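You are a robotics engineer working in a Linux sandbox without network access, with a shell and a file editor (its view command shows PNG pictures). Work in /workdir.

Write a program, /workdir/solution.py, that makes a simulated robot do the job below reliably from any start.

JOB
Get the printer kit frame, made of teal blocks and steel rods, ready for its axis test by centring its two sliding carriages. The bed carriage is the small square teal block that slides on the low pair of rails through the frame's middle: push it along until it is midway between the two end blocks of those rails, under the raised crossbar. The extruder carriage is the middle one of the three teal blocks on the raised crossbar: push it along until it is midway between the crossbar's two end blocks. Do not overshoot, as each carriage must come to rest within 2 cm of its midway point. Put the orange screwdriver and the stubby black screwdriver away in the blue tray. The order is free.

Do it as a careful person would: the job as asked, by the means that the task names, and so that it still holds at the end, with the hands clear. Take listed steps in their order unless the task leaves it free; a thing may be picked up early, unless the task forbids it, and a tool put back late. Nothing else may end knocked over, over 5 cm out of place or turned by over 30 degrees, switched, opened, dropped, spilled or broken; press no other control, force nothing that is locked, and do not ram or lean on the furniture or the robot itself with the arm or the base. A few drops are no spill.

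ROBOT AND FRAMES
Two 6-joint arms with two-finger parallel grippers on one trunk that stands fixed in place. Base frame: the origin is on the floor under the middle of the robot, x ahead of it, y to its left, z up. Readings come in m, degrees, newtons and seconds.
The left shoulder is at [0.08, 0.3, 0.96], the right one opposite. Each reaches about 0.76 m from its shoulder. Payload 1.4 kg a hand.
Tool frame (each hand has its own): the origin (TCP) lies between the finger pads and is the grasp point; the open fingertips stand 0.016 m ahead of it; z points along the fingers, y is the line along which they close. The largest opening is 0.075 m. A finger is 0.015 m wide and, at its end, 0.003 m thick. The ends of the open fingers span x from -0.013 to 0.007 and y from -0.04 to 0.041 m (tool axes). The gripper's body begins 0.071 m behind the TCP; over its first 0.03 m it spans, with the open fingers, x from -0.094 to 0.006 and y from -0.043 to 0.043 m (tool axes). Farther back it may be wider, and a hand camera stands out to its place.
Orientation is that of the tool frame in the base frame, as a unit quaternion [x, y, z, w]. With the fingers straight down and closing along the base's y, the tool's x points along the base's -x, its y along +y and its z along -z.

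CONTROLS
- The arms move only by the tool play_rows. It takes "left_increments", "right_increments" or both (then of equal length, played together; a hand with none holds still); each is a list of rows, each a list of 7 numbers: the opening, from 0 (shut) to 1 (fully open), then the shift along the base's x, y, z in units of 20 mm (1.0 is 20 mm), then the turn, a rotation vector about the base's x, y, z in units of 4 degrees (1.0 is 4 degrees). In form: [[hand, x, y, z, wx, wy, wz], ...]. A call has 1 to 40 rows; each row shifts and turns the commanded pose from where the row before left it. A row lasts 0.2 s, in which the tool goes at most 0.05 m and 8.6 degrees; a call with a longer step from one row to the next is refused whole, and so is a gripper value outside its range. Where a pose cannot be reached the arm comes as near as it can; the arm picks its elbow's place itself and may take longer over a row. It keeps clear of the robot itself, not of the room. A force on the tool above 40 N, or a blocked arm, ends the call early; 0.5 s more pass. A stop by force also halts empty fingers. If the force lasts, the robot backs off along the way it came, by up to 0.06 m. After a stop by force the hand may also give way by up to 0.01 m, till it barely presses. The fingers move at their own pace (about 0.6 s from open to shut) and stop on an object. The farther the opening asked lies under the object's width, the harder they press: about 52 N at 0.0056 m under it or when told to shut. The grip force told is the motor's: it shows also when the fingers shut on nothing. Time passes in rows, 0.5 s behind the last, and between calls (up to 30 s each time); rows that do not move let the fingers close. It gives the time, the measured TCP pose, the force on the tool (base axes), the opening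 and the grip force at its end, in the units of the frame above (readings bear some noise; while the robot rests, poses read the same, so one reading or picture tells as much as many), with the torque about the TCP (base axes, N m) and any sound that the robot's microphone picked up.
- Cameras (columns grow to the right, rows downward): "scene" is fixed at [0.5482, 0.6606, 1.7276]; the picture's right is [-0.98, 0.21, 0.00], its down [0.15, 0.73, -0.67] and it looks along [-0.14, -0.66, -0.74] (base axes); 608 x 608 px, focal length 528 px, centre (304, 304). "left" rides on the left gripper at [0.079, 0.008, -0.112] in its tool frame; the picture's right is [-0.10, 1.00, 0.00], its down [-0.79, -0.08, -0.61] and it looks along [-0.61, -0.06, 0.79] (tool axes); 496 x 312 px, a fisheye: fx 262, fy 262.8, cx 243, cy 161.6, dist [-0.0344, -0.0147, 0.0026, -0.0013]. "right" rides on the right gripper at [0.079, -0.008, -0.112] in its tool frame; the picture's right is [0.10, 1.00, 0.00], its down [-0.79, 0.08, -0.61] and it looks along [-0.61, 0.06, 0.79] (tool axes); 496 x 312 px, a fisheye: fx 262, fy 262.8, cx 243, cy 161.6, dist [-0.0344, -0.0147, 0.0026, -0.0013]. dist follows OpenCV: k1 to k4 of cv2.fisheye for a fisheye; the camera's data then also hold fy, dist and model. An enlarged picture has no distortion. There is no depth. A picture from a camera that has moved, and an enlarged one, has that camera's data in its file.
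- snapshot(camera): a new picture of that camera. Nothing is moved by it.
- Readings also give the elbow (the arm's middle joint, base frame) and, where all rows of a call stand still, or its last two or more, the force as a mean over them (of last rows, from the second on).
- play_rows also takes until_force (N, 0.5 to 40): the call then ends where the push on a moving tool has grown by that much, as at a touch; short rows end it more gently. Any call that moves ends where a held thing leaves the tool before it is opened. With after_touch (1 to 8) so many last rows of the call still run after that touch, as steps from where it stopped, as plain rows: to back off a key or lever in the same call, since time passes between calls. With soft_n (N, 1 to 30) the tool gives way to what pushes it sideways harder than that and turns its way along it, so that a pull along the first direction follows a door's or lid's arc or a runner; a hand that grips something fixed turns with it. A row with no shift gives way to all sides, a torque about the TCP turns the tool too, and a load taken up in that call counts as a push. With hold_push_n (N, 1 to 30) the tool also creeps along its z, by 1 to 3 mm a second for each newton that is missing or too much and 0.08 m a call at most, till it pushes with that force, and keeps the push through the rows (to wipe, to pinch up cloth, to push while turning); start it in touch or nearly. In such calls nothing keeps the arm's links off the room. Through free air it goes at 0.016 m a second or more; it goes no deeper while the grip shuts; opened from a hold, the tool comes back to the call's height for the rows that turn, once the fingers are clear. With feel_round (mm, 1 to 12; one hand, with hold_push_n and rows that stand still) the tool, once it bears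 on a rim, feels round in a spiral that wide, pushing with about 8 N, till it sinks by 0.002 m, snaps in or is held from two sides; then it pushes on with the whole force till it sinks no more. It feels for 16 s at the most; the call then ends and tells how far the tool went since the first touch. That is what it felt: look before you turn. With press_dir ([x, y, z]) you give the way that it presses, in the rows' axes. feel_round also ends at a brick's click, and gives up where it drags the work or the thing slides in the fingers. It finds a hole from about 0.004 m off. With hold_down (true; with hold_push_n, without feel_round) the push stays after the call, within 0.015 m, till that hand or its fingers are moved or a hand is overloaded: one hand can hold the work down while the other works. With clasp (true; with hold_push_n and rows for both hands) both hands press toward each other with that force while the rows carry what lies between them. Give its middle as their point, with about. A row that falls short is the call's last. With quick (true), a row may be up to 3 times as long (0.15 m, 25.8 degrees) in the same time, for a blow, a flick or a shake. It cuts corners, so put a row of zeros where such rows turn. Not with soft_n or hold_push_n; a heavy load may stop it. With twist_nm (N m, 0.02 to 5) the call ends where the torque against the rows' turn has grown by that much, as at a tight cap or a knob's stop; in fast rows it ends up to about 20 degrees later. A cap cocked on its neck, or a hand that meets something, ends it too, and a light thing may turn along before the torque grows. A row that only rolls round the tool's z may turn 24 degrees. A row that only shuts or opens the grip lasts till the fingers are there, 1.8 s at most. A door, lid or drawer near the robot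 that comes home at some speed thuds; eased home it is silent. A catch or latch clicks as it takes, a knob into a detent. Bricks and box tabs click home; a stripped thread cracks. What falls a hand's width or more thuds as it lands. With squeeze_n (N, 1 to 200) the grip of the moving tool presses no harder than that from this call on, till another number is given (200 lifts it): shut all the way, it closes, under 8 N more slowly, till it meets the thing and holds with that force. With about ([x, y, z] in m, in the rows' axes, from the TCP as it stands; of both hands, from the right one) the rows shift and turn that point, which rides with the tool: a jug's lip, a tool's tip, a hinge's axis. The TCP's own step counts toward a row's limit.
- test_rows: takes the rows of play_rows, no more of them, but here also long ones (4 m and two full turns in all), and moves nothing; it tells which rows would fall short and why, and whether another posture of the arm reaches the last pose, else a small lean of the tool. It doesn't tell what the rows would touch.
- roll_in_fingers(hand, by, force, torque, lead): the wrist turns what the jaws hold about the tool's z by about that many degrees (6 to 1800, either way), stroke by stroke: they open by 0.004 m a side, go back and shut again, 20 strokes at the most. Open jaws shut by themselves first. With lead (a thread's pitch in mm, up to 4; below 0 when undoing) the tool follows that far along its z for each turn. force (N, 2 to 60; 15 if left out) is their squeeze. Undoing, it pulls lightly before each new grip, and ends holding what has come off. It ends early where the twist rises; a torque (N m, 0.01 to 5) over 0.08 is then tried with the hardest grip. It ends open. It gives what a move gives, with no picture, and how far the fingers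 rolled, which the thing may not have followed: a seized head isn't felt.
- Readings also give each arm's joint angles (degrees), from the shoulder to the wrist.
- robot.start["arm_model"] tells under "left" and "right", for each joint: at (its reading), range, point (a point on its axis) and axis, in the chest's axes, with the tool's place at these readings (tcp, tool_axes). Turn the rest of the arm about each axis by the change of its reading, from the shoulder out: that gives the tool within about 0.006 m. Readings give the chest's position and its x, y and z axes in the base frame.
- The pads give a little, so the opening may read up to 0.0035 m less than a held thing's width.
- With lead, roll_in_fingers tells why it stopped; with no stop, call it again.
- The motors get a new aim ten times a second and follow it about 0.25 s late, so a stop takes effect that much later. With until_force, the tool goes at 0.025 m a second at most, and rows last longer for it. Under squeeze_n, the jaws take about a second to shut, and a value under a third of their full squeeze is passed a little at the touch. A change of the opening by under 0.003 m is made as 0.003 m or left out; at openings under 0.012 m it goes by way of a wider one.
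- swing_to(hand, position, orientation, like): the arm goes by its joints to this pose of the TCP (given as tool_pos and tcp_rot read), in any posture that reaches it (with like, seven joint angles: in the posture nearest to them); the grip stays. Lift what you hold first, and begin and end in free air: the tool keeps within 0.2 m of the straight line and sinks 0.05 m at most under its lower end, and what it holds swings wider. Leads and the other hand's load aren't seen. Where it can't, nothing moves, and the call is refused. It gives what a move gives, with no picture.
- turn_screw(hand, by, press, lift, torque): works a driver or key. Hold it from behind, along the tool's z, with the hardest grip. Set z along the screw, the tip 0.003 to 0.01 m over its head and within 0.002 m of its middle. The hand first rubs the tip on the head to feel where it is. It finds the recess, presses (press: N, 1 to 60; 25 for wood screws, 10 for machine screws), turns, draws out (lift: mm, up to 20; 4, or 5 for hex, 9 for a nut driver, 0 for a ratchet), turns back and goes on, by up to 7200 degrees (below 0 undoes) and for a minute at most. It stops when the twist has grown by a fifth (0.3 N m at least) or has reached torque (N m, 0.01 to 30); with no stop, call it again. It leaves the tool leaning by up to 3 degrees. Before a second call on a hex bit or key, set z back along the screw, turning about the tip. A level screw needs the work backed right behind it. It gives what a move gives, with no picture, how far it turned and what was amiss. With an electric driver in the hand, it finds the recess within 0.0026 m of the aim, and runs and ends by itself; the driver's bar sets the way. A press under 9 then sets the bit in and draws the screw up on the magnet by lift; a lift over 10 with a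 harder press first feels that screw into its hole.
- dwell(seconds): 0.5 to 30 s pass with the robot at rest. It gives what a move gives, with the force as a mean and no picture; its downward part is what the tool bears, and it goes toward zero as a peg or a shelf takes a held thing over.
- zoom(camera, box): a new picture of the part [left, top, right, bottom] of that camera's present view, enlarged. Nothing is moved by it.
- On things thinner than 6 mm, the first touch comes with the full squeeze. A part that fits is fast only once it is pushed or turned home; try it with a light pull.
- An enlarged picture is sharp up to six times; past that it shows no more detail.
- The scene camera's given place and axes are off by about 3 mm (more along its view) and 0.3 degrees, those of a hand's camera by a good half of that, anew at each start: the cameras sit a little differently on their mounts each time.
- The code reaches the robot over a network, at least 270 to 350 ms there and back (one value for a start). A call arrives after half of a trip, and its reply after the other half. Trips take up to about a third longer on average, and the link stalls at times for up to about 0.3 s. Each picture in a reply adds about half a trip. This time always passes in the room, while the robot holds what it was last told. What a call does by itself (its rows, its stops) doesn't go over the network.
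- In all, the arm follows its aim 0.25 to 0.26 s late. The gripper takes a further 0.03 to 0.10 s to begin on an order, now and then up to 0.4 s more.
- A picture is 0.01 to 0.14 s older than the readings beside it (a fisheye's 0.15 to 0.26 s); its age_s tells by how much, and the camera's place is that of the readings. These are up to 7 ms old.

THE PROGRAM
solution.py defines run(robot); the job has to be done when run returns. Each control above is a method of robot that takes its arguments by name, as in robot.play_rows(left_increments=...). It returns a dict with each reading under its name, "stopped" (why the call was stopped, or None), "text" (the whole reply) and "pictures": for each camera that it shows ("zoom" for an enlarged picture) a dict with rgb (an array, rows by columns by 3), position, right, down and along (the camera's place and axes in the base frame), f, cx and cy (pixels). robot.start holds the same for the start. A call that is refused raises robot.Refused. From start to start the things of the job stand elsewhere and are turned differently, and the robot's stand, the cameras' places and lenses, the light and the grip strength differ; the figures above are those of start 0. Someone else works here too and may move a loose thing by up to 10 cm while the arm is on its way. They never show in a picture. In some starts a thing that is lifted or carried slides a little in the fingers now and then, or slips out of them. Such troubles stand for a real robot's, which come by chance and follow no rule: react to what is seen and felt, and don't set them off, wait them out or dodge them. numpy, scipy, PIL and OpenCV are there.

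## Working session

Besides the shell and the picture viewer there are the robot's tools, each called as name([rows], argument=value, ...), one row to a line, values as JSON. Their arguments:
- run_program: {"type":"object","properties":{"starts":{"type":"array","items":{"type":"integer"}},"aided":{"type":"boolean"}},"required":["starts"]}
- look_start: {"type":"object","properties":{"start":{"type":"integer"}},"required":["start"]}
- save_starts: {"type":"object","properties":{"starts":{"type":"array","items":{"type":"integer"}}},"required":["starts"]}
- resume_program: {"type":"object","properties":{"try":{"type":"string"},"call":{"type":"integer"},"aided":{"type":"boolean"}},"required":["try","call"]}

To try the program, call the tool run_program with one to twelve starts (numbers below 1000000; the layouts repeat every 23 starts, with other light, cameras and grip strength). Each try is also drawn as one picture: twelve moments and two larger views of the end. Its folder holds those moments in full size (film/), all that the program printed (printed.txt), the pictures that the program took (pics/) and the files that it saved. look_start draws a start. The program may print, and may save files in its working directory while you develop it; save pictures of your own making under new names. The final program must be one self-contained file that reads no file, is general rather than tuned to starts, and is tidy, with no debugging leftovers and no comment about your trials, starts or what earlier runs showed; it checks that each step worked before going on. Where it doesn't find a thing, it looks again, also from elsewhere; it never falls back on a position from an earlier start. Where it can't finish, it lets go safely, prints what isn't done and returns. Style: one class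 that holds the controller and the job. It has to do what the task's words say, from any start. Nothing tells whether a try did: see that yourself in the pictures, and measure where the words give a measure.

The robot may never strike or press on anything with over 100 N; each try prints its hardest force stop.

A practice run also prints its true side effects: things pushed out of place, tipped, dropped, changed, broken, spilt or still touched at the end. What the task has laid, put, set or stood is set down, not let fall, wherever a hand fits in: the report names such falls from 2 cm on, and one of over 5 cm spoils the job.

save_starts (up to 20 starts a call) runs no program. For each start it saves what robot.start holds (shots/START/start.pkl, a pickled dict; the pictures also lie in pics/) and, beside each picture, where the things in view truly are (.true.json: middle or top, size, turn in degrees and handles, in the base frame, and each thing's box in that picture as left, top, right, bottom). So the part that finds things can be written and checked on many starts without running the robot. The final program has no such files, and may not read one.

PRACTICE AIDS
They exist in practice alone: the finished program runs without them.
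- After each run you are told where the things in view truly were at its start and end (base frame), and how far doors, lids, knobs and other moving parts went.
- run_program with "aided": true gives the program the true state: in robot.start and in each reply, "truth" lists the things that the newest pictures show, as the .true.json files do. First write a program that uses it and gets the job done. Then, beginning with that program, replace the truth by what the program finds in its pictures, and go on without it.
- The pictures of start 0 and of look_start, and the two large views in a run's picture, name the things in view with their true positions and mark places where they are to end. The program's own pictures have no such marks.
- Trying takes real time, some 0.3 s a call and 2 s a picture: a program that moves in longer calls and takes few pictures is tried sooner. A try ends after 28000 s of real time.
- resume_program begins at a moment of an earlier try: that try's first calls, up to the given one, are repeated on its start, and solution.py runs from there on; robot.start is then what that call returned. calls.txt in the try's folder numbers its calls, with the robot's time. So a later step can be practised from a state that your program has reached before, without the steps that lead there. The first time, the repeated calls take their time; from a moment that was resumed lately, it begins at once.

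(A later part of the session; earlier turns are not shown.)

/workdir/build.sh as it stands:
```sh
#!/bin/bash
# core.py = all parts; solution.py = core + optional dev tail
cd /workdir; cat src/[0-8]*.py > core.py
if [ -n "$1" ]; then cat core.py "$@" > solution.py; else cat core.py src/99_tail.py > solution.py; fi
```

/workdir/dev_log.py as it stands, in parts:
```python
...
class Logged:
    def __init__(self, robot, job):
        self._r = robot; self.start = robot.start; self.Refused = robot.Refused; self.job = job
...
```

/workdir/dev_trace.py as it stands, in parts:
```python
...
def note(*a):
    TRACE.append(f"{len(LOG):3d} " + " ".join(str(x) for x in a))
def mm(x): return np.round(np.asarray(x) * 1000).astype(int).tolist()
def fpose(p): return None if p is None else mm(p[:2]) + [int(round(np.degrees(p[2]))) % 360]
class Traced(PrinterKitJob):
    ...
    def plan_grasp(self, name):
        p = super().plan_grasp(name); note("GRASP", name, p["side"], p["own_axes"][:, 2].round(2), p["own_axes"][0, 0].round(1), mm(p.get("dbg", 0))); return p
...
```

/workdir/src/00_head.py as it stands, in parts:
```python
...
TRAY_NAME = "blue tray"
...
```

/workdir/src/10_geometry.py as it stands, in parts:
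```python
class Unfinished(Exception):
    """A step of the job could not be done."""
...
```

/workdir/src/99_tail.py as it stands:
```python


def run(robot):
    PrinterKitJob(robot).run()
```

```bash
cd /workdir; cat src/70_tools.py; echo ------; cat dev_log.py; echo -----; cat dev_trace.py; echo ------; cat dev_aid.py; echo -----; cat short.sh
```

```text
    # ---------------------------------------------------------------- planning grasps and berths

    @staticmethod
    def radius(tool):
        return tool["profile"][:, 1].max()

    @staticmethod
    def tool_balls(tool):
        """Balls that cover a screwdriver, along its own x from its grip point."""
        along = np.linspace(0.006, tool["profile"][-1, 0] - 0.002, 9)
        return np.c_[along - tool["hold"], np.zeros((9, 2)), np.interp(along, *tool["profile"].T) + 0.001]

    def opening(self, tool, play):
        """The grip at which each finger stands that far off a screwdriver's handle."""
        return 2 * (self.radius(tool) + play) / 0.075

    def tray_walls(self):
        walls = [(sign * (TRAY[0] - TRAY_WALL / 2), 0, TRAY[2], TRAY_WALL / 2, *TRAY[1:]) for sign in (-1, 1)]
        walls += [(0, sign * (TRAY[1] - TRAY_WALL / 2), TRAY[2], TRAY[0], TRAY_WALL / 2, TRAY[2]) for sign in (-1, 1)]
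        return self.standing(walls, self.poses[TRAY_NAME])

    def standing(self, parts, pose):
        """Boxes for the parts (middle and half size) of a thing that stands on the table."""
        parts = np.array(parts)
        return np.c_[self.placed(parts[:, :3], pose) + TABLE * UP, parts[:, 3:], np.full(len(parts), pose[2])]

    def other_tools(self, name):
        """Boxes for the known screwdrivers but the named one; they are slim, since a light brush does no harm."""
        boxes = [np.zeros((0, 7))]
        for other in SCREWDRIVERS.keys() & self.poses.keys() - {name}:
            tool, radius = SCREWDRIVERS[other], self.radius(SCREWDRIVERS[other])
            parts = [(half - tool["hold"], 0, radius, half - 0.003, width, width)
                     for half, width in ((tool["handle"] / 2, radius - 0.003), (tool["profile"][-1, 0] / 2, 0.0))]
            boxes.append(self.standing(parts, self.poses[other]))
        return np.vstack(boxes)

    def grasps(self, tool, play):
        """Ways to grip a screwdriver with the fingertips at the table, in its own axes.

        They are the TCPs, the tool axes, the ways by which the hand comes and goes, and each one's worth.
        """
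        rows = np.array(list(itertools.product(range(-24, 25, 4), range(-54, 55, 9), (0, 180), (-0.01, 0, 0.01), (0, 1))))
        axes = Rotation.from_euler("XYZ", rows[:, :3] + [0, 180, 0], degrees=True).as_matrix()
        pitch, roll, upright = np.abs(axes[:, 2].T)
        depth = (self.radius(tool) - 0.001 - 0.008 * pitch - (self.radius(tool) + play + 0.003) * roll) / upright
        tcps = rows[:, 3:4] * [1, 0, 0] + 0.003 * axes[:, :, 0] - (0.016 - depth)[:, None] * axes[:, :, 2]
        aways = np.where(rows[:, 4:] > 0, UP, -axes[:, :, 2])
        bite = depth + 0.006 * pitch
        worth = 2 * np.minimum(bite, 0.01) + 0.03 * upright - 0.3 * np.abs(rows[:, 3]) + 1.5 * play
        return tcps[bite > 0], axes[bite > 0], aways[bite > 0], worth[bite > 0]

    def hand_pose(self, tool, own_tcp, own_axes, pose, floor=TABLE):
        """The TCP and tool axes for holds on a screwdriver that lies at pose (either may be many)."""
        pose = np.transpose(pose)
        middle = np.stack(np.broadcast_arrays(pose[0], pose[1], floor + self.radius(tool)), -1)
        return middle + self.spin(own_tcp, pose[2]), self.turn(UP, pose[2]) @ own_axes

    def rate_descents(self, name, side, tcps, axes, aways, play):
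        """For tool poses reached along given ways: the joints at the top, the room on the way and the arm's ease."""
        boxes = np.vstack([self.frame_boxes(), self.tray_walls(), self.other_tools(name)])
        joints, slack = zip(*[self.reach(side, tcps + lift * aways, axes) for lift in (0.0, HOVER / 2, HOVER)])
        slack = np.min(slack, axis=0)
        room = np.where(slack > 0.05, np.inf, -np.inf)
        for q in joints:
            able = room > -0.003
            if able.any():
                gaps = self.clearance(side, q[able], self.opening(SCREWDRIVERS[name], play), boxes=boxes, floor=0.0)
                room[able] = np.minimum(room[able], gaps)
        return joints[-1], room, 0.03 * np.minimum(slack, 0.3) - 0.002 * np.abs(joints[0][:, 4:]).sum(1)

    def rate_grasps(self, name, side, own_tcps, own_axes, own_aways, play):
        """As rate_descents, for grasps of a screwdriver where it lies, with the room that it has when lifted."""
        tool, pose = SCREWDRIVERS[name], self.poses[name]
        aways, balls = self.spin(own_aways, pose[2]), self.tool_balls(tool)
        joints, room, ease = self.rate_descents(name, side, *self.hand_pose(tool, own_tcps, own_axes, pose), aways, play)
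        lying = self.placed(balls[:, :3], pose) + (TABLE + self.radius(tool)) * UP
        for lift in (0.02, 0.04, HOVER):
            gaps = self.box_distance(lying + lift * aways[:, None], self.frame_boxes()) - balls[:, 3]
            room = np.minimum(room, gaps.min(1) + 0.004)
        return joints, room, ease

    def best_grasps(self, name, side):
        """A hand's best grasps of a screwdriver, no two with the same tool axes."""
        plans = []
        for play in (0.006, 0.01):
            tcps, axes, aways, worth = self.grasps(SCREWDRIVERS[name], play)
            joints, room, ease = self.rate_grasps(name, side, tcps, axes, aways, play)
            merit = worth + ease + 2 * np.minimum(room, 0.01) + 0.5 * np.minimum(room, 0.03)
            plans += [dict(name=name, side=side, own_tcp=tcps[i], own_axes=axes[i], own_away=aways[i], play=play,
                           joints=joints[i], merit=merit[i]) for i in np.flatnonzero(room > 0.001)]
        plans.sort(key=lambda plan: plan["merit"])
        distinct = {plan["own_axes"].tobytes(): plan for plan in plans}
        return sorted(distinct.values(), key=lambda plan: -plan["merit"])[:30]

    def plan_grasp(self, name):
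        """The best grasp of a screwdriver that leads to the tray, or else to a stopover on the way there."""
        plans = [plan for side in SIDES for plan in self.best_grasps(name, side)]
        options = [(plan["merit"] - 0.025 * detour, plan, detour) for plan in plans for detour in (False, True)]
        berths = {}
        for _, plan, detour in sorted(options, key=lambda option: -option[0]):
            if detour not in berths:
                berths[detour] = self.stopovers(name) if detour else self.tray_berths(name)
            berth = self.plan_berth(plan, berths[detour], 0.004)
            if berth:
                return dict(plan, stopover=berth if detour else None)
        raise Unfinished("neither hand can take it from where it lies")

    def tray_berths(self, name):
        """Poses in the tray where a screwdriver keeps clear of the walls and the other one, their worth and floor."""
        balls, tray = self.tool_balls(SCREWDRIVERS[name]), self.poses[TRAY_NAME]
        steps = np.arange(-0.04, 0.041, 0.005)
        poses = np.array(list(itertools.product(steps, steps, np.radians(np.arange(0, 360, 6)))))
        poses = np.c_[self.placed(poses, tray)[:, :2], poses[:, 2] + tray[2]]
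        points = self.spin(balls[:, :3], poses[:, 2:]) + poses[:, None] * [1, 1, 0] + (TABLE + TRAY[2]) * UP
        inside = (self.box_distance(points, self.tray_box(tray)) < 0).all(1)
        boxes = np.vstack([self.tray_walls(), self.other_tools(name)])
        room = (self.box_distance(points[inside], boxes) - balls[:, 3]).min(1)
        best = np.argsort(-room)[:min(600, (room > 0.002).sum())]
        return poses[inside][best], 2 * np.minimum(room[best], 0.014), TABLE + TRAY_FLOOR

    def stopovers(self, name):
        """Poses on bare table between a screwdriver and the tray, their worth and floor."""
        balls, cell = self.tool_balls(SCREWDRIVERS[name]), 0.003
        start, tray = (np.r_[self.poses[thing][:2], TABLE] for thing in (name, TRAY_NAME))
        self.park(*SIDES)
        view, length = self.zoom([start, tray], 0.1), np.linalg.norm(tray - start)
        shade = cv2.GaussianBlur(view["dark"], (0, 0), 1.5)
        (shade,), corner = self.plan_view(view, [shade], TABLE, (start + tray) / 2, length / 2 + 0.16, cell)
        bare = cell * ndimage.distance_transform_edt(np.hypot(*np.gradient(shade, cell)) < FAINT)
        poses = np.array(list(itertools.product(np.arange(0.04, max(length, 0.05), 0.02), (-0.03, 0.0, 0.03),
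                                                np.radians(np.arange(0, 360, 20)))))
        heading = np.arctan2(*(tray - start)[1::-1])
        worth = 0.05 * poses[:, 0]
        poses[:, :2] = self.placed(poses, [*start[:2], heading])[:, :2]
        cells = ((self.spin(balls[:, :3], poses[:, 2:]) + poses[:, None])[..., :2] - corner) / cell
        room = (bare[tuple(np.moveaxis(cells.round().astype(int), -1, 0))] - balls[:, 3]).min(1)
        return poses[room > 0.012], (worth + 2 * np.minimum(room, 0.03))[room > 0.012], TABLE

    def plan_berth(self, grasp, berths, margin):
        """The best berth at which a hand with that grasp keeps the margin; None if there is none."""
        name, (poses, worth, floor) = grasp["name"], berths
        if not len(poses):
            return None
        tcps, axes = self.hand_pose(SCREWDRIVERS[name], grasp["own_tcp"], grasp["own_axes"], poses, floor)
        joints, room, ease = self.rate_descents(name, grasp["side"], tcps, axes, UP, RELEASE)
        best = np.where(room > margin, worth + np.minimum(room, 0.016) + ease, -np.inf).argmax()
        if room[best] <= margin:
            return None
        return dict(pose=poses[best], tcp=tcps[best], axes=axes[best], away=UP, joints=joints[best])

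    # ---------------------------------------------------------------- picking and placing

    def holds(self, side, name):
        """Whether the shut fingers stand as far apart as a screwdriver's handle keeps them."""
        radius = self.radius(SCREWDRIVERS[name])
        return 0.9 * radius < self.state[side + "_opening"] < 2 * radius + 0.005

    def pick(self, name):
        """Grip a screwdriver by its handle and lift it, with a look before each step down."""
        tool, grasp = SCREWDRIVERS[name], self.plan_grasp(name)
        side, own = grasp["side"], [grasp[key][None] for key in ("own_tcp", "own_axes", "own_away")]
        self.park(self.other(side))
        self.set_grip(side, self.opening(tool, grasp["play"]))
        self.travel(side, grasp["joints"])
        for lift, rounds in ((HOVER, 2), (0.028, 2), (-0.002, 2)):
            before = self.poses[name]
            if not self.sight(side, name) or np.cos(self.poses[name][2] - before[2]) < 0.93:
                raise Unfinished("it kept being found elsewhere")
            joints, room, _ = self.rate_grasps(name, side, *own, grasp["play"])
            if room[0] < -0.002:
                raise Unfinished("it lies too near other things")
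            tcp, axes = self.hand_pose(tool, grasp["own_tcp"], grasp["own_axes"], self.poses[name])
            away = self.spin(grasp["own_away"], self.poses[name][2])
            self.settle(side, tcp + lift * away, axes, rounds)
        self.set_grip(side, 0.0)
        balls = self.tool_balls(tool)
        balls[:, :3] = (balls[:, :3] - grasp["own_tcp"]) @ grasp["own_axes"]
        origin = dict(pose=self.poses.pop(name), tcp=tcp, axes=axes, away=away, joints=joints[0])
        self.hold = dict(grasp, balls=balls, origin=origin)
        self.check_hold()
        self.settle(side, tcp + HOVER * away, axes, 1)
        self.check_hold()

    def check_hold(self):
        if not self.holds(self.hold["side"], self.hold["name"]):
            raise Unfinished("it would not stay in the fingers")

    def reach_tray(self):
        """Bring what is held over its berth in the tray, with a look at the tray before each step; that berth."""
        side, name, steps = self.hold["side"], self.hold["name"], 0
        for _ in range(ATTEMPTS):
            berth = self.plan_berth(self.hold, self.tray_berths(name), -0.002)
            if berth is None:
                raise Unfinished("the hand that holds it finds no room in the tray")
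            tcp, axes = self.pose(side)
            above = berth["tcp"] + HOVER * UP
            if np.linalg.norm(above - tcp) > 0.03 or np.trace(berth["axes"].T @ axes) < 2.9:
                self.travel(side, berth["joints"])
            else:
                self.settle(side, above, berth["axes"], 2)
            tray = self.poses[TRAY_NAME]
            steps = steps + 1 if self.sight(side, TRAY_NAME) else 0
            if steps > 1:
                moved = (self.poses[TRAY_NAME] - tray) * [1, 1, 0]
                return dict(berth, pose=berth["pose"] + moved, tcp=berth["tcp"] + moved)
        raise Unfinished("the tray could not be made out")

    def lay(self, berth):
        """Lower what is held on to a berth below it and let go."""
        side, name = self.hold["side"], self.hold["name"]
        for lift in (HOVER, 0.032, 0.001):
            self.check_hold()
            self.settle(side, berth["tcp"] + lift * berth["away"], berth["axes"], 2)
        self.release(berth["away"])
        self.poses[name] = self.hints[name] = berth["pose"]

    def release(self, away):
        """Open the fingers a little and lift them off."""
        side, name = self.hold["side"], self.hold["name"]
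        self.hints[name] = self.pose(side)[0]
        self.set_grip(side, self.opening(SCREWDRIVERS[name], RELEASE))
        self.hold = None
        self.glide(side, self.pose(side)[0] + HOVER * away)

    def let_go(self):
        """Put back what is held, or failing that set it down where it is."""
        try:
            if self.hold:
                self.check_hold()
                self.travel(self.hold["side"], self.hold["origin"]["joints"])
                self.lay(self.hold["origin"])
        except Unfinished:
            side, origin = self.hold["side"], self.hold["origin"]
            if self.holds(side, self.hold["name"]):
                self.glide(side, np.r_[self.pose(side)[0][:2], origin["tcp"][2]], until_force=15)
            self.release(origin["away"])

    def put_away(self, name):
        """Move a screwdriver until a look shows it lying in the tray."""
        trouble = "it does not lie in the tray"
        for attempt in range(ATTEMPTS + 1):
            for thing in (TRAY_NAME, name):
                if thing not in self.poses or not attempt:
                    self.search(thing)
            if self.in_tray(name):
                return
            if attempt == ATTEMPTS:
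                raise Unfinished(trouble)
            try:
                self.pick(name)
                side, stopover = self.hold["side"], self.hold["stopover"]
                if stopover:
                    self.travel(side, stopover["joints"])
                    self.sight_frame(side)
                self.lay(stopover or self.reach_tray())
                self.sight(side, *([name] if stopover else [TRAY_NAME, name]))
            except Unfinished as reason:
                trouble = str(reason)
                self.let_go()
------


# ---- development only
import pickle, time
np.set_printoptions(suppress=True, precision=4, linewidth=170)
LOG = []
class Logged:
    def __init__(self, robot, job):
        self._r = robot; self.start = robot.start; self.Refused = robot.Refused; self.job = job
    def __getattr__(self, name):
        f = getattr(self._r, name)
        def call(**k):
            r = f(**k)
            j = self.job[0]
            LOG.append(dict(call=name, args=k, reply=r, state=dict(j.state), frame=j.frame, slid=j.slid.copy(),
                            shift={s: v.copy() for s, v in j.shift.items()}, twist={s: v.copy() for s, v in j.twist.items()}))
            if r.get("stopped"): print("   STOP", len(LOG), r["stopped"])
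            return r
        return call
def make(robot, cls):
    box = []; j = cls(Logged(robot, box)); box.append(j); return j
def dump(robot):
    pickle.dump(dict(start=robot.start, log=LOG), open("log.pkl", "wb"))
-----
import traceback
TRACE = []
def note(*a):
    TRACE.append(f"{len(LOG):3d} " + " ".join(str(x) for x in a))
def mm(x): return np.round(np.asarray(x) * 1000).astype(int).tolist()
def fpose(p): return None if p is None else mm(p[:2]) + [int(round(np.degrees(p[2]))) % 360]
class Traced(PrinterKitJob):
    def hs(self, s):
        return f"sh{mm(self.shift[s])} tw{np.degrees(Rotation.from_matrix(self.twist[s]).as_rotvec()).round(1).tolist()}"
    def register(self, view, slid, doubt):
        v, f = super().register(view, slid, doubt)
        self._fit = f"{f['met']}/{f['due']} e{np.degrees(f['error'][:3]).round(1).tolist()}{mm(f['error'][3:])} sd{mm(f['left'][3:])} slid{mm(f['slid'])}+-{np.round(f['doubt']*1000,1).tolist()}"
        return v, f
    def sight_frame(self, side):
        r = super().sight_frame(side); note("sight", side[0], self._fit, self.hs(side)); return r
    def gauge(self, view, carriage):
        b = mm(self.slid); r = super().gauge(view, carriage); note("gauge", view["name"][0], carriage["index"], r, b, "->", mm(self.slid), self._fit); return r
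    def find_tool(self, view, tool, spot, reach=0.15, **k):
        p, m = super().find_tool(view, tool, spot, reach, **k); LOG[-1].setdefault("finds", []).append((tool["colour"], spot, reach, p, m, {x: view[x] for x in ("eye", "axes", "arms")}))
        note("tool", view["name"][0], tool["colour"], mm(spot[:2]), reach, fpose(p), round(float(m), 2)); return p, m
    def find_tray(self, view, spot, *a):
        r = super().find_tray(view, spot, *a); note("tray", view["name"][0], mm(spot[:2]), fpose(r[0]), round(float(r[1]), 2), np.degrees(r[2][:3]).round(1).tolist(), mm(r[2][3:])); return r
    def glide(self, side, tcp, axes=None, *a, **k):
        p0 = self.pose(side)[0]; r = super().glide(side, tcp, axes, *a, **k)
        note("  glide", side[0], mm(tcp - p0), "off", mm(self.pose(side)[0] - tcp), "z", mm(self.pose(side)[0][2]), "F", np.round(self.state[side + "_ft_force"]).astype(int).tolist(), r or ""); return r
    def travel(self, side, goal, *a, **k):
        r = super().travel(side, goal, *a, **k); note("travel", side[0], mm(self.pose(side)[0]), "t", round(self.state["clock"])); return r
    def set_grip(self, side, grip):
        super().set_grip(side, grip); note("grip", side[0], round(grip, 2), mm(self.state[side + "_opening"]), self.state[side + "_grip_force"])
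    def plan_push(self, c):
        p = super().plan_push(c); note("PUSH", c["index"], p["side"], np.round(p.get("dbg", 0), 3)); return p
    def plan_grasp(self, name):
        p = super().plan_grasp(name); note("GRASP", name, p["side"], p["own_axes"][:, 2].round(2), p["own_axes"][0, 0].round(1), mm(p.get("dbg", 0))); return p
def run(robot):
    J = make(robot, Traced)
    try:
        J.run()
    except Exception:
        note(traceback.format_exc()); print(traceback.format_exc()[-600:])
    finally:
        note("END", J.state["clock"], {k: fpose(p) for k, p in J.poses.items()}, mm(J.slid))
        open("trace.txt", "w").write("\n".join(TRACE) + "\n"); dump(robot)
------

# ---- aided diagnostics: truth is logged; search falls back on it so that later stages get data
TRUE = {}
TN = {"stubby black screwdriver": "black stubby screwdriver", "orange screwdriver": "orange screwdriver", TRAY_NAME: "finished parts tray"}
def upd(r):
    for t in r.get("truth") or []: TRUE[t["name"]] = t
def tslid():
    return mm([-TRUE.get("bed carriage", {}).get("now", 9), TRUE.get("extruder carriage", {}).get("now", 9) - 0.0103])
class Aided(Traced):
    def gauge(self, view, carriage):
        upd(LOG[-1]["reply"]); r = super().gauge(view, carriage); TRACE[-1] += f" TRUE{tslid()}"; return r
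    def search(self, name, *a):
        upd(self.robot.start)
        for e in LOG: upd(e["reply"])
        try: p = super().search(name, *a)
        except Unfinished: p = None
        for e in LOG: upd(e["reply"])
        t = TRUE.get(TN[name])
        if t and name != TRAY_NAME and (p is None or np.linalg.norm(p[:2] - t["centre"][:2]) > 0.045):
            tool = SCREWDRIVERS[name]; y = np.radians(t["yaw"])
            p = np.r_[t["centre"][:2] - (tool["profile"][-1, 0] / 2 - tool["hold"]) * np.array([np.cos(y), np.sin(y)]), y]
            note("SUBSTITUTE", name, fpose(p)); self.poses[name] = p
        return p
Traced = Aided
-----
#!/bin/bash
sed -E 's/ e\[[^]]*\]\[[^]]*\]//; s/, /,/g; s/ slid\[[^]]*\]\+-\[[^]]*\] sh/ sh/' runs/$1/trace.txt | cut -c1-150
```

```bash
cd /workdir; python - <<'E'
s=open('dev_trace.py').read()
s=s.replace('''    def plan_grasp(self, name):
        p = super().plan_grasp(name); note("GRASP", name, p["side"], p["own_axes"][:, 2].round(2), p["own_axes"][0, 0].round(1), mm(p.get("dbg", 0))); return p
''','''    def plan_grasp(self, name):
        t = time.process_time()
        p = super().plan_grasp(name); note("GRASP", name, p["side"], p["own_axes"][:, 2].round(2), p["own_axes"][0, 0].round(1), mm(p["own_tcp"]), p["play"], "stopover", p["stopover"] and fpose(p["stopover"]["pose"]), f"cpu {time.process_time()-t:.1f}"); return p
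    def lay(self, berth):
        note("LAY", fpose(berth["pose"]), "tray", fpose(self.poses.get(TRAY_NAME))); return super().lay(berth)
    def search(self, name):
        note("SEARCH", name, "t", round(self.state["clock"])); return super().search(name)
    def put_away(self, name):
        note("PUT_AWAY", name, "t", round(self.state["clock"])); return super().put_away(name)
def _init(self, *a):
    Exception.__init__(self, *a); note("UNFINISHED", *a)
Unfinished.__init__ = _init
''')
open('dev_trace.py','w').write(s)
E
./build.sh dev_log.py dev_trace.py; python -c "import solution"; echo ok
```

```text
ok
```

run_program(starts=[39,34,44,24])

```text
start 39: the program ran to its end; ended at 279 s after 135 calls; force stops 0; side effects: none; picture: runs/010_start39/film.png
truly, at the start (base frame, m): black stubby screwdriver middle [0.28, -0.539, 0.753], turned -90.0 degrees; finished parts tray middle [0.337, -0.062, 0.754], turned -29.0 degrees; orange screwdriver middle [0.28, -0.389, 0.748], turned -90.0 degrees; bed carriage middle [0.555, -0.439, 0.824], slid to -0.075 (shut -0.125, open 0.12); extruder carriage middle [0.652, -0.494, 1.031], slid to 0.1 (shut -0.085, open 0.115); gantry motor lead middle [0.386, -0.479, 0.867]; tape lock middle [0.315, -0.821, 0.754], slid to 0.0 (shut 0.0, open 0.007); tape measure middle [0.311, -0.854, 0.754], turned -162.0 degrees; tape hook middle [0.305, -0.876, 0.754], slid to -0.0 (shut 0.0, open 0.5); maroon nut driver middle [0.45, -0.772, 0.758], turned -46.0 degrees; gantry cable bundle middle [0.439, -0.507, 0.75], turned -94.0 degrees; plate cleaner spray trigger middle [0.7, 0.36, 0.92], turned to -0.0 degrees (shut 0.0, open 20.0); large hex key middle [0.477, -0.638, 0.743], turned -70.0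 degrees; sponge middle [0.565, 0.565, 0.756]; feed key middle [0.332, -0.921, 0.771], slid to -0.0 (shut 0.0, open 0.002); guide book cover middle [0.687, 0.148, 0.767], turned to -0.0 degrees (shut 0.0, open 175.0)
truly, at the end (base frame, m): black stubby screwdriver middle [0.358, -0.077, 0.757], turned 32.0 degrees; finished parts tray middle [0.337, -0.062, 0.754], turned -29.0 degrees; orange screwdriver middle [0.339, -0.057, 0.752], turned 13.0 degrees; bed carriage middle [0.559, -0.513, 0.824], slid to -0.001 (shut -0.125, open 0.12); extruder carriage middle [0.564, -0.494, 1.03], slid to 0.0118 (shut -0.085, open 0.115); gantry motor lead middle [0.386, -0.478, 0.867]; tape lock middle [0.315, -0.821, 0.754], slid to 0.0 (shut 0.0, open 0.007); gantry cable bundle middle [0.439, -0.507, 0.75], turned -94.0 degrees; tape measure middle [0.311, -0.854, 0.754], turned -162.0 degrees
truly, parts that move: bed carriage slides from -125 (shut) to 120 (open) mm: -75 at the start, -75 to -1 on the way, -1 at the end; extruder carriage slides from -85 (shut) to 115 (open) mm: 100 at the start, 11.8 to 100 on the way, 11.8 at the end; tape lock slides from 0 (shut) to 7 (open) mm: 0 at the start, 0 to 0 on the way, 0 at the end; tape hook slides from 0 (shut) to 500 (open) mm: -0 at the start, -0 to -0 on the way, -0 at the end; plate cleaner spray trigger turns from 0 (shut) to 20 (open) degrees: -0 at the start, -0 to -0 on the way, -0 at the end; feed key slides from 0 (shut) to 2 (open) mm: -0 at the start, -0 to -0 on the way, -0 at the end; guide book cover turns from 0 (shut) to 175 (open) degrees: -0 at the start, -0 to -0 on the way, -0 at the end; heat key slides from 0 (shut) to 2 (open) mm: -0 at the start, -0 to -0 on the way, -0 at the end
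Both carriages are centred and both screwdrivers lie in the blue tray.

start 34: the program ran to its end; ended at 586 s after 281 calls; force stops 0; side effects: stubby driver was dropped, not set down; black stubby screwdriver was let fall 6 cm into its place; picture: runs/010_start34/film.png
truly, at the start (base frame, m): black stubby screwdriver middle [0.544, -0.148, 0.753], turned -45.0 degrees; finished parts tray middle [0.239, 0.249, 0.754], turned 116.0 degrees; orange screwdriver middle [0.438, -0.042, 0.748], turned -45.0 degrees; bed carriage middle [0.667, 0.118, 0.824], slid to -0.075 (shut -0.125, open 0.12); extruder carriage middle [0.775, 0.147, 1.031], slid to 0.1 (shut -0.085, open 0.115); teal hex driver middle [0.356, 0.366, 0.747], turned -122.0 degrees; spare nut bag middle [0.335, 0.332, 0.749], turned -45.0 degrees; steel nut bag middle [0.466, 0.25, 0.752], turned -45.0 degrees; inner tension screw middle [0.527, 0.232, 0.821], turned to 0.0 degrees (shut 0.0, open 1080.0); outer tension screw middle [0.539, 0.245, 0.821], turned to 0.0 degrees (shut 0.0, open 1080.0); inner tension plunger middle [0.532, 0.227, 0.821], slid to 0.0 (shut 0.0, open 0.002); orange pulley bag middle [0.377, 0.403, 0.751], turned -44.0 degrees; outer tension plunger middle [0.544, 0.24, 0.821], slid to 0.0 (shut 0.0, open 0.002); short black screw middle [0.377, 0.181, 0.744], turned 123.0 degrees; long screw bag middle [0.48, 0.407, 0.75], turned -45.0 degrees; filament offcut middle [0.569, 0.35, 0.741], turned -45.0 degrees
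truly, at the end (base frame, m): black stubby screwdriver middle [0.512, -0.018, 0.753], turned -38.0 degrees; finished parts tray middle [0.239, 0.249, 0.754], turned 116.0 degrees; orange screwdriver middle [0.463, -0.009, 0.748], turned -37.0 degrees; bed carriage middle [0.722, 0.068, 0.824], slid to -0.0009 (shut -0.125, open 0.12); extruder carriage middle [0.713, 0.085, 1.03], slid to 0.0128 (shut -0.085, open 0.115); plate cleaner spray trigger middle [0.205, 0.785, 0.92], turned to -0.0 degrees (shut 0.0, open 20.0); plate cleaner spray middle [0.223, 0.81, 0.852], turned 55.0 degrees; guide book cover middle [0.346, 0.625, 0.767], turned to -0.0 degrees (shut 0.0, open 175.0); white tool tray middle [0.359, 0.649, 0.767], turned -52.0 degrees; orange pulley bag middle [0.377, 0.403, 0.751], turned -44.0 degrees; spare nut bag middle [0.335, 0.332, 0.749], turned -45.0 degrees; teal screwdriver middle [0.406, 0.605, 0.781], turned -168.0 degrees; teal hex driver middle [0.356, 0.366, 0.747], turned -122.0 degrees
truly, parts that move: bed carriage slides from -125 (shut) to 120 (open) mm: -75 at the start, -75 to -0.9 on the way, -0.9 at the end; extruder carriage slides from -85 (shut) to 115 (open) mm: 100 at the start, 12.8 to 100 on the way, 12.8 at the end; inner tension screw turns from 0 (shut) to 1080 (open) degrees: 0 at the start, 0 to 0 on the way, 0 at the end; outer tension screw turns from 0 (shut) to 1080 (open) degrees: 0 at the start, 0 to 0 on the way, 0 at the end; inner tension plunger slides from 0 (shut) to 2 (open) mm: 0 at the start, 0 to 0 on the way, 0 at the end; outer tension plunger slides from 0 (shut) to 2 (open) mm: 0 at the start, 0 to 0 on the way, 0 at the end; guide book cover turns from 0 (shut) to 175 (open) degrees: -0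 at the start, -0 to -0 on the way, -0 at the end; pliers handle turns from 0 (shut) to 24 (open) degrees: -0 at the start, -0 to -0 on the way, -0 at the end
   STOP 73 stopped in row 3 (right hand): the held thing left the tool; the commanded pose is now the measured one
   STOP 94 stopped in row 3 (right hand): the held thing left the tool; the commanded pose is now the measured one
   STOP 114 stopped in row 4 (right hand): the held thing left the tool; the commanded pose is now the measured one
   STOP 227 stopped in row 5 (right hand): the held thing left the tool; the commanded pose is now the measured one
Not done: orange screwdriver: neither hand can take it from where it lies.
Not done: stubby black screwdriver: neither hand can take it from where it lies.

start 44: the program ran to its end; ended at 257 s after 136 calls; force stops 0; side effects: none; picture: runs/010_start44/film.png
truly, at the start (base frame, m): black stubby screwdriver middle [0.33, -0.539, 0.753], turned -90.0 degrees; finished parts tray middle [0.342, 0.017, 0.754], turned 91.0 degrees; orange screwdriver middle [0.33, -0.389, 0.748], turned -90.0 degrees; bed carriage middle [0.605, -0.439, 0.824], slid to -0.075 (shut -0.125, open 0.12); extruder carriage middle [0.702, -0.494, 1.031], slid to 0.1 (shut -0.085, open 0.115); tape lock middle [0.365, -0.821, 0.754], slid to 0.0 (shut 0.0, open 0.007); gantry motor lead middle [0.436, -0.479, 0.867]; tape measure middle [0.361, -0.854, 0.754], turned -162.0 degrees; tape hook middle [0.355, -0.876, 0.754], slid to -0.0 (shut 0.0, open 0.5); maroon nut driver middle [0.5, -0.772, 0.758], turned -46.0 degrees; gantry cable bundle middle [0.489, -0.507, 0.75], turned -94.0 degrees; plate cleaner spray trigger middle [0.75, 0.36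, 0.92], turned to -0.0 degrees (shut 0.0, open 20.0); feed key middle [0.382, -0.921, 0.771], slid to -0.0 (shut 0.0, open 0.002); sponge middle [0.615, 0.565, 0.756]; large hex key middle [0.527, -0.638, 0.743], turned -70.0 degrees; heat key middle [0.405, -0.921, 0.771], slid to -0.0 (shut 0.0, open 0.002)
truly, at the end (base frame, m): black stubby screwdriver middle [0.364, 0.015, 0.757], turned 66.0 degrees; finished parts tray middle [0.342, 0.017, 0.754], turned 91.0 degrees; orange screwdriver middle [0.334, 0.021, 0.752], turned 53.0 degrees; bed carriage middle [0.609, -0.513, 0.824], slid to -0.0005 (shut -0.125, open 0.12); extruder carriage middle [0.613, -0.494, 1.03], slid to 0.0113 (shut -0.085, open 0.115); gantry motor lead middle [0.436, -0.478, 0.867]; tape lock middle [0.365, -0.821, 0.754], slid to 0.0 (shut 0.0, open 0.007)
truly, parts that move: bed carriage slides from -125 (shut) to 120 (open) mm: -75 at the start, -75 to -0.5 on the way, -0.5 at the end; extruder carriage slides from -85 (shut) to 115 (open) mm: 100 at the start, 11.3 to 100 on the way, 11.3 at the end; tape lock slides from 0 (shut) to 7 (open) mm: 0 at the start, 0 to 0 on the way, 0 at the end; tape hook slides from 0 (shut) to 500 (open) mm: -0 at the start, -0 to -0 on the way, -0 at the end; plate cleaner spray trigger turns from 0 (shut) to 20 (open) degrees: -0 at the start, -0 to -0 on the way, -0 at the end; feed key slides from 0 (shut) to 2 (open) mm: -0 at the start, -0 to -0 on the way, -0 at the end; heat key slides from 0 (shut) to 2 (open) mm: -0 at the start, -0 to -0 on the way, -0 at the end; print key slides from 0 (shut) to 2 (open) mm: -0 at the start, -0 to -0 on the way, -0 at the end
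Both carriages are centred and both screwdrivers lie in the blue tray.

start 24: the program ran to its end; ended at 305 s after 151 calls; force stops 0; side effects: none; picture: runs/010_start24/film.png
truly, at the start (base frame, m): black stubby screwdriver middle [0.544, -0.218, 0.753], turned -45.0 degrees; finished parts tray middle [0.244, 0.108, 0.754], turned 141.0 degrees; orange screwdriver middle [0.438, -0.113, 0.748], turned -45.0 degrees; bed carriage middle [0.667, 0.047, 0.824], slid to -0.075 (shut -0.125, open 0.12); extruder carriage middle [0.775, 0.076, 1.031], slid to 0.1 (shut -0.085, open 0.115); teal hex driver middle [0.356, 0.295, 0.747], turned -122.0 degrees; orange pulley bag middle [0.377, 0.333, 0.751], turned -44.0 degrees; spare nut bag middle [0.335, 0.261, 0.749], turned -45.0 degrees; long screw bag middle [0.48, 0.337, 0.75], turned -45.0 degrees; steel nut bag middle [0.466, 0.18, 0.752], turned -45.0 degrees; inner tension screw middle [0.527, 0.161, 0.821], turned to 0.0 degrees (shut 0.0, open 1080.0); outer tension plunger middle [0.544, 0.17, 0.821], slid to 0.0 (shut 0.0, open 0.002); inner tension plunger middle [0.532, 0.156, 0.821], slid to 0.0 (shut 0.0, open 0.002); print spatula middle [0.34, 0.463, 0.776], turned -155.0 degrees; long black screw middle [0.553, 0.363, 0.743], turned -46.0 degrees; motor screw bag middle [0.54, 0.423, 0.75], turned -45.0 degrees
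truly, at the end (base frame, m): black stubby screwdriver middle [0.265, 0.129, 0.757], turned 113.0 degrees; finished parts tray middle [0.244, 0.108, 0.754], turned 141.0 degrees; orange screwdriver middle [0.242, 0.116, 0.752], turned 97.0 degrees; bed carriage middle [0.723, -0.004, 0.824], slid to 0.0003 (shut -0.125, open 0.12); extruder carriage middle [0.714, 0.015, 1.03], slid to 0.0135 (shut -0.085, open 0.115); guide book cover middle [0.346, 0.555, 0.767], turned to -0.0 degrees (shut 0.0, open 175.0); white tool tray middle [0.359, 0.579, 0.767], turned -52.0 degrees; print spatula middle [0.34, 0.463, 0.776], turned -155.0 degrees; teal screwdriver middle [0.406, 0.534, 0.781], turned -168.0 degrees; orange pulley bag middle [0.377, 0.333, 0.751], turned -44.0 degrees; spare nut bag middle [0.335, 0.261, 0.749], turned -45.0 degrees
truly, parts that move: bed carriage slides from -125 (shut) to 120 (open) mm: -75 at the start, -75 to 0.3 on the way, 0.3 at the end; extruder carriage slides from -85 (shut) to 115 (open) mm: 100 at the start, 13.5 to 100 on the way, 13.5 at the end; inner tension screw turns from 0 (shut) to 1080 (open) degrees: 0 at the start, 0 to 0 on the way, 0 at the end; outer tension plunger slides from 0 (shut) to 2 (open) mm: 0 at the start, 0 to 0 on the way, 0 at the end; inner tension plunger slides from 0 (shut) to 2 (open) mm: 0 at the start, 0 to 0 on the way, 0 at the end; guide book cover turns from 0 (shut) to 175 (open) degrees: -0 at the start, -0 to -0 on the way, -0 at the end; tape lock slides from 0 (shut) to 7 (open) mm: 0 at the start, 0 to 0 on the way, 0 at the end; pliers handle turns from 0 (shut) to 24 (open) degrees: -0 at the start, -0 to -0 on the way, -0 at the end
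   STOP 109 stopped in row 5 (right hand): the held thing left the tool; the commanded pose is now the measured one
Both carriages are centred and both screwdrivers lie in the blue tray.
```

```bash
cd /workdir; ./short.sh 010_start34 | sed -n '/PUT_AWAY/,$p' | head -190
```

```text
 52 PUT_AWAY orange screwdriver t 97
 52 SEARCH blue tray t 97
 54 tray s [270,220] [234,250,116] 0.92 [-0.0,-0.0,0.0] [0,0,0]
 54 SEARCH orange screwdriver t 97
 56 tool s orange [350,60] 0.14 [412,-18,315] 0.63
 57 tool s orange [470,-160] 0.14 [412,-19,316] 0.63
 58 tool s orange [590,340] 0.14 [688,300,149] 0.32
 60 travel r [404,-41,891] t 113
 61 sight r 30/93 sd[4,4,3] sh[0,0,0] tw[0.0,0.0,0.0]
 61 tool r orange [430,-40] 0.14 [421,-3,312] 0.83
 61 GRASP orange screwdriver right [-0.16  0.34 -0.93] -1.0 [0,-6,15] 0.006 stopover None cpu 0.4
 62 grip r 0.38 28 0.1
 63 travel r [405,-27,819] t 122
 64 sight r 104/132 sd[1,1,2] sh[-5,-9,-13] tw[3.5,1.4,-2.3]
 64 tool r orange [421,-3] 0.02 [409,-18,315] 0.86
 65   glide r [-3,-6,14] off [1,1,-6] z 813 F [6,4,-1] 
 66   glide r [-1,-1,6] off [2,1,0] z 819 F [3,3,-1] 
 67 sight r 135/163 sd[1,1,2] sh[-5,-9,-15] tw[3.6,1.3,-2.3]
 67 tool r orange [409,-18] 0.02 [409,-19,315] 0.86
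 68   glide r [3,10,-29] off [0,-3,6] z 795 F [-4,-3,1] 
 69   glide r [0,3,-6] off [1,0,0] z 789 F [-3,-3,1] 
 70 sight r 104/131 sd[1,1,2] sh[-3,-11,-15] tw[3.5,1.2,-2.3]
 70 tool r orange [409,-19] 0.02 [410,-19,314] 0.81
 71   glide r [2,12,-28] off [0,0,0] z 762 F [-6,-3,2] 
 72 grip r 0.0 11 57.3
 73   glide r [-8,-22,56] off [2,13,-33] z 786 F [0,0,-1] stopped in row 3 (right hand): the held thing left the tool; the commanded pose is now the m
 73 UNFINISHED the right hand was stopped (stopped in row 3 (right hand): the held thing left the tool; the commanded pose is now the measured one)
 73 UNFINISHED it would not stay in the fingers
 74 grip r 0.33 24 0.0
 75   glide r [-8,-21,56] off [2,1,-4] z 837 F [3,2,-2] 
 75 SEARCH orange screwdriver t 138
 76 travel r [56,-574,938] t 144
 78 tool s orange [390,-40] 0.14 [413,-16,314] 0.63
 79 tool s orange [430,80] 0.14 [413,-16,315] 0.64
 80 travel r [370,-54,850] t 154
 81 sight r 90/147 sd[1,2,2] sh[-1,-9,-14] tw[-0.6,3.5,-2.8]
 81 tool r orange [430,0] 0.14 [410,-17,314] 0.87
 81 GRASP orange screwdriver right [ 0.    0.28 -0.96] -1.0 [-3,-4,14] 0.01 stopover None cpu 0.4
 82 grip r 0.49 36 0.0
 83 travel r [391,-28,818] t 161
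 84 sight r 97/142 sd[1,1,2] sh[-3,-12,-15] tw[2.7,2.2,-3.4]
 84 tool r orange [410,-17] 0.02 [411,-15,316] 0.9
 85   glide r [5,3,3] off [-2,-2,-8] z 812 F [3,3,-1] 
 86   glide r [2,2,8] off [3,-1,0] z 820 F [0,0,-1] 
 87 sight r 106/151 sd[1,1,2] sh[-3,-13,-15] tw[3.6,1.4,-3.2]
 87 tool r orange [411,-15] 0.02 [412,-16,313] 0.89
 88   glide r [4,8,-30] off [2,2,11] z 800 F [-1,-2,2] 
 89   glide r [-2,-2,-11] off [-1,-1,-2] z 787 F [-3,-3,1] 
 90 sight r 95/125 sd[1,1,1] sh[-4,-13,-14] tw[4.1,0.1,-2.8]
 90 tool r orange [412,-16] 0.02 [410,-16,314] 0.89
 91   glide r [6,6,-29] off [-3,0,-1] z 759 F [-2,-2,2] 
 92   glide r [3,0,1] off [1,2,0] z 760 F [-4,-1,1] 
 93 grip r 0.0 12 56.8
 94   glide r [-15,-17,56] off [1,6,-38] z 782 F [-1,0,-1] stopped in row 3 (right hand): the held thing left the tool; the commanded pose is now the 
 94 UNFINISHED the right hand was stopped (stopped in row 3 (right hand): the held thing left the tool; the commanded pose is now the measured one)
 94 UNFINISHED it would not stay in the fingers
 95 grip r 0.33 24 0.0
 96   glide r [-12,-12,58] off [1,0,-5] z 834 F [1,2,-1] 
 96 SEARCH orange screwdriver t 178
 97 travel r [58,-575,940] t 185
 99 tool s orange [390,-20] 0.14 [425,-6,316] 0.52
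100 tool s orange [430,-80] 0.14 [426,-4,311] 0.4
101 travel r [381,-28,876] t 196
102 sight r 83/135 sd[1,2,2] sh[-4,-12,-17] tw[0.6,1.4,-2.7]
102 tool r orange [430,20] 0.14 [421,-4,315] 0.87
102 GRASP orange screwdriver right [-0.16  0.34 -0.93] -1.0 [0,-6,15] 0.006 stopover None cpu 0.4
103 grip r 0.38 28 0.1
104 travel r [409,-27,823] t 203
105 sight r 139/180 sd[1,1,2] sh[-4,-10,-16] tw[3.0,1.6,-2.5]
105 tool r orange [421,-4] 0.02 [421,-4,315] 0.73
106   glide r [1,-3,-5] off [-4,-1,-12] z 807 F [4,2,-3] 
107   glide r [4,1,12] off [-1,0,-1] z 818 F [2,2,-2] 
108 sight r 139/172 sd[1,1,2] sh[-5,-9,-16] tw[3.6,1.3,-2.4]
108 tool r orange [421,-4] 0.02 [422,-5,316] 0.79
109   glide r [6,9,-29] off [2,-3,8] z 798 F [-5,-3,1] 
110   glide r [-2,3,-8] off [2,1,2] z 791 F [0,-2,1] 
111 sight r 106/132 sd[1,1,1] sh[-3,-11,-14] tw[3.3,1.4,-2.2]
111 tool r orange [422,-5] 0.02 [422,-5,315] 0.66
111 tool r orange [422,-5] 0.14 [422,-5,314] 0.66
112   glide r [-1,12,-31] off [-1,-1,-1] z 760 F [-4,-3,2] 
113 grip r 0.0 13 56.7
114   glide r [-8,-22,58] off [0,12,-31] z 788 F [0,0,-1] stopped in row 4 (right hand): the held thing left the tool; the commanded pose is now the m
114 UNFINISHED the right hand was stopped (stopped in row 4 (right hand): the held thing left the tool; the commanded pose is now the measured one)
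114 UNFINISHED it would not stay in the fingers
115 grip r 0.33 24 0.0
116   glide r [-8,-21,56] off [2,2,-4] z 839 F [6,3,-2] 
116 SEARCH orange screwdriver t 219
117 travel r [58,-575,941] t 226
119 tool s orange [410,-20] 0.14 [427,0,311] 0.47
120 travel r [387,-29,881] t 236
121 sight r 87/137 sd[2,1,3] sh[-3,-9,-18] tw[0.6,4.1,-3.9]
121 tool r orange [430,-40] 0.14 [425,-4,313] 0.87
121 GRASP orange screwdriver right [-0.16  0.34 -0.93] -1.0 [0,-6,15] 0.006 stopover None cpu 0.4
122 grip r 0.38 28 0.1
123 travel r [411,-27,821] t 245
124 sight r 128/173 sd[1,1,2] sh[-4,-10,-17] tw[2.7,1.6,-2.5]
124 tool r orange [425,-4] 0.02 [423,1,311] 0.72
125   glide r [0,5,-3] off [-1,-2,-9] z 810 F [6,1,-1] 
126   glide r [1,2,9] off [0,-1,-2] z 817 F [7,2,-2] 
127 sight r 123/165 sd[1,1,2] sh[-4,-12,-16] tw[3.7,0.9,-2.2]
127 tool r orange [423,1] 0.02 [425,0,311] 0.71
128   glide r [6,12,-29] off [2,0,10] z 799 F [-2,-2,2] 
129   glide r [-2,0,-10] off [-1,1,0] z 789 F [-3,-3,0] 
130 sight r 92/131 sd[1,1,2] sh[-2,-12,-16] tw[3.4,1.4,-2.4]
130 tool r orange [425,0] 0.02 [425,1,313] 0.57
130 tool r orange [425,0] 0.14 [425,1,313] 0.57
131   glide r [4,11,-28] off [0,-1,0] z 761 F [-3,-2,1] 
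132 grip r 0.0 0 44.0
132 UNFINISHED it would not stay in the fingers
132 UNFINISHED it would not stay in the fingers
133 grip r 0.33 24 0.0
134   glide r [-9,-21,56] off [-3,2,-10] z 810 F [1,2,-3] 
134 SEARCH orange screwdriver t 259
135 travel r [59,-576,939] t 266
137 tool s orange [410,0] 0.14 [415,22,115] 0.25
138 tool s orange [470,80] 0.14 [612,-2,147] 0.47
139 tool s orange [510,-60] 0.14 [612,-2,148] 0.46
140 tool s orange [270,-40] 0.14 [413,28,114] 0.25
141 travel r [376,-61,847] t 278
142 sight r 92/129 sd[1,2,3] sh[-2,-10,-14] tw[0.4,2.7,-2.8]
142 tool r orange [410,-20] 0.14 [432,8,325] 0.7
142 UNFINISHED neither hand can take it from where it lies
142 UNFINISHED neither hand can take it from where it lies
142 UNFINISHED neither hand can take it from where it lies
142 UNFINISHED neither hand can take it from where it lies
142 UNFINISHED neither hand can take it from where it lies
142 PUT_AWAY stubby black screwdriver t 278
142 SEARCH blue tray t 278
143 travel r [57,-571,928] t 287
145 tray s [234,250] [234,249,116] 0.92 [-0.0,-0.0,0.0] [0,0,0]
145 SEARCH stubby black screwdriver t 287
147 tool s dark [350,60] 0.14 [263,59,124] 0.41
148 tool s dark [590,340] 0.14 [645,331,324] 0.59
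149 tool s dark [490,-160] 0.14 [525,-133,314] 0.91
149 GRASP stubby black screwdriver right [-0.16  0.21 -0.97] -1.0 [-1,-2,11] 0.01 stopover None cpu 0.5
150 grip r 0.61 46 0.0
151 travel r [522,-133,828] t 303
152 sight r 34/55 sd[3,2,6] sh[-2,-5,-17] tw[1.4,3.0,-2.7]
152 tool r dark [525,-133] 0.02 [527,-129,315] 0.7
153   glide r [2,-1,-2] off [-4,0,-11] z 812 F [4,0,-1] 
154   glide r [4,0,11] off [1,1,-1] z 822 F [12,1,-1] 
155 sight r 33/49 sd[3,2,5] sh[-2,-6,-18] tw[1.9,3.0,-2.6]
155 tool r dark [527,-129] 0.02 [527,-129,314] 0.7
156   glide r [-1,-1,-30] off [1,1,7] z 798 F [3,-1,0] 
157   glide r [-1,-1,-7] off [1,1,6] z 798 F [0,1,1] 
158 sight r 29/39 sd[3,2,5] sh[-1,-4,-17] tw[1.9,3.1,-2.5]
158 tool r dark [527,-129] 0.02 [524,-129,318] 0.64
158 tool r dark [527,-129] 0.14 [524,-128,319] 0.64
159   glide r [-4,-2,-37] off [1,-2,1] z 762 F [-10,-1,2] 
160   glide r [-1,2,-1] off [0,0,-1] z 761 F [-11,-2,1] 
161 grip r 0.0 0 41.8
161 UNFINISHED it would not stay in the fingers
161 UNFINISHED it would not stay in the fingers
162 grip r 0.45 34 0.1
163   glide r [0,0,60] off [-8,-2,-18] z 807 F [1,1,-2] 
163 SEARCH stubby black screwdriver t 319
164 travel r [64,-565,941] t 326
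166 tool s dark [490,-140] 0.14 [531,-125,314] 0.91
166 GRASP stubby black screwdriver right [-0.16  0.21 -0.97] -1.0 [-1,-2,11] 0.01 stopover None cpu 0.4
167 grip r 0.61 46 0.2
168 travel r [524,-145,825] t 336
169 sight r 48/60 sd[2,2,5] sh[-4,-4,-14] tw[2.0,1.9,-1.6]
169 tool r dark [531,-125] 0.02 [532,-123,313] 0.79
170   glide r [5,5,-7] off [1,0,-6] z 816 F [8,1,-1] 
171   glide r [-1,0,6] off [-2,0,-6] z 815 F [6,1,-1] 
172 sight r 45/47 sd[2,2,4] sh[-5,-4,-12] tw[2.7,1.9,-1.4]
172 tool r dark [532,-123] 0.02 [532,-124,313] 0.84
173   glide r [4,8,-26] off [3,1,13] z 803 F [-8,-2,1] 
174   glide r [-3,-1,-13] off [0,-1,-2] z 789 F [-12,-2,1] 
175 sight r 35/37 sd[2,2,3] sh[-4,-5,-10] tw[3.2,2.1,-1.3]
175 tool r dark [532,-124] 0.02 [532,-125,314] 0.85
176   glide r [1,8,-30] off [1,1,4] z 765 F [-6,-2,2] 
177   glide r [-1,-1,-4] off [1,0,0] z 762 F [0,0,3] 
178 grip r 0.0 26 56.7
179   glide r [-4,-17,60] off [-8,2,-18] z 803 F [1,1,-2] 
180 travel r [220,244,844] t 357
181 sight r 27/27 sd[7,7,7] sh[-4,-8,-8] tw[2.8,1.1,-0.6]
181 tray r [234,249] [222,268,114] 0.87 [-0.6,-0.1,-0.1] [1,0,-10]
181 UNFINISHED the hand that holds it finds no room in the tray
182 travel r [528,-142,812] t 367
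182 LAY [532,-125,314] tray [222,268,114]
183   glide r [-1,1,10] off [-5,-1,-14] z 808 F [2,2,-2] 
184   glide r [5,1,14] off [1,0,1] z 823 F [-3,0,-3] 
185   glide r [1,7,-28] off [5,-2,12] z 807 F [3,0,1] 
186   glide r [-5,2,-12] off [0,2,1] z 795 F [-11,-2,1] 
187   glide r [2,6,-31] off [-2,-1,1] z 766 F [-2,-1,1] 
188   glide r [2,1,-1] off [0,0,-1] z 764 F [-8,-2,0] 
189 grip r 0.45 33 0.0
190   glide r [-2,-15,58] off [-3,2,-13] z 809 F [1,1,-2] 
190 GRASP stubby black screwdriver right [ 0.    0.28 -0.96] -1.0 [-3,-3,11] 0.01 stopover None cpu 0.3
```

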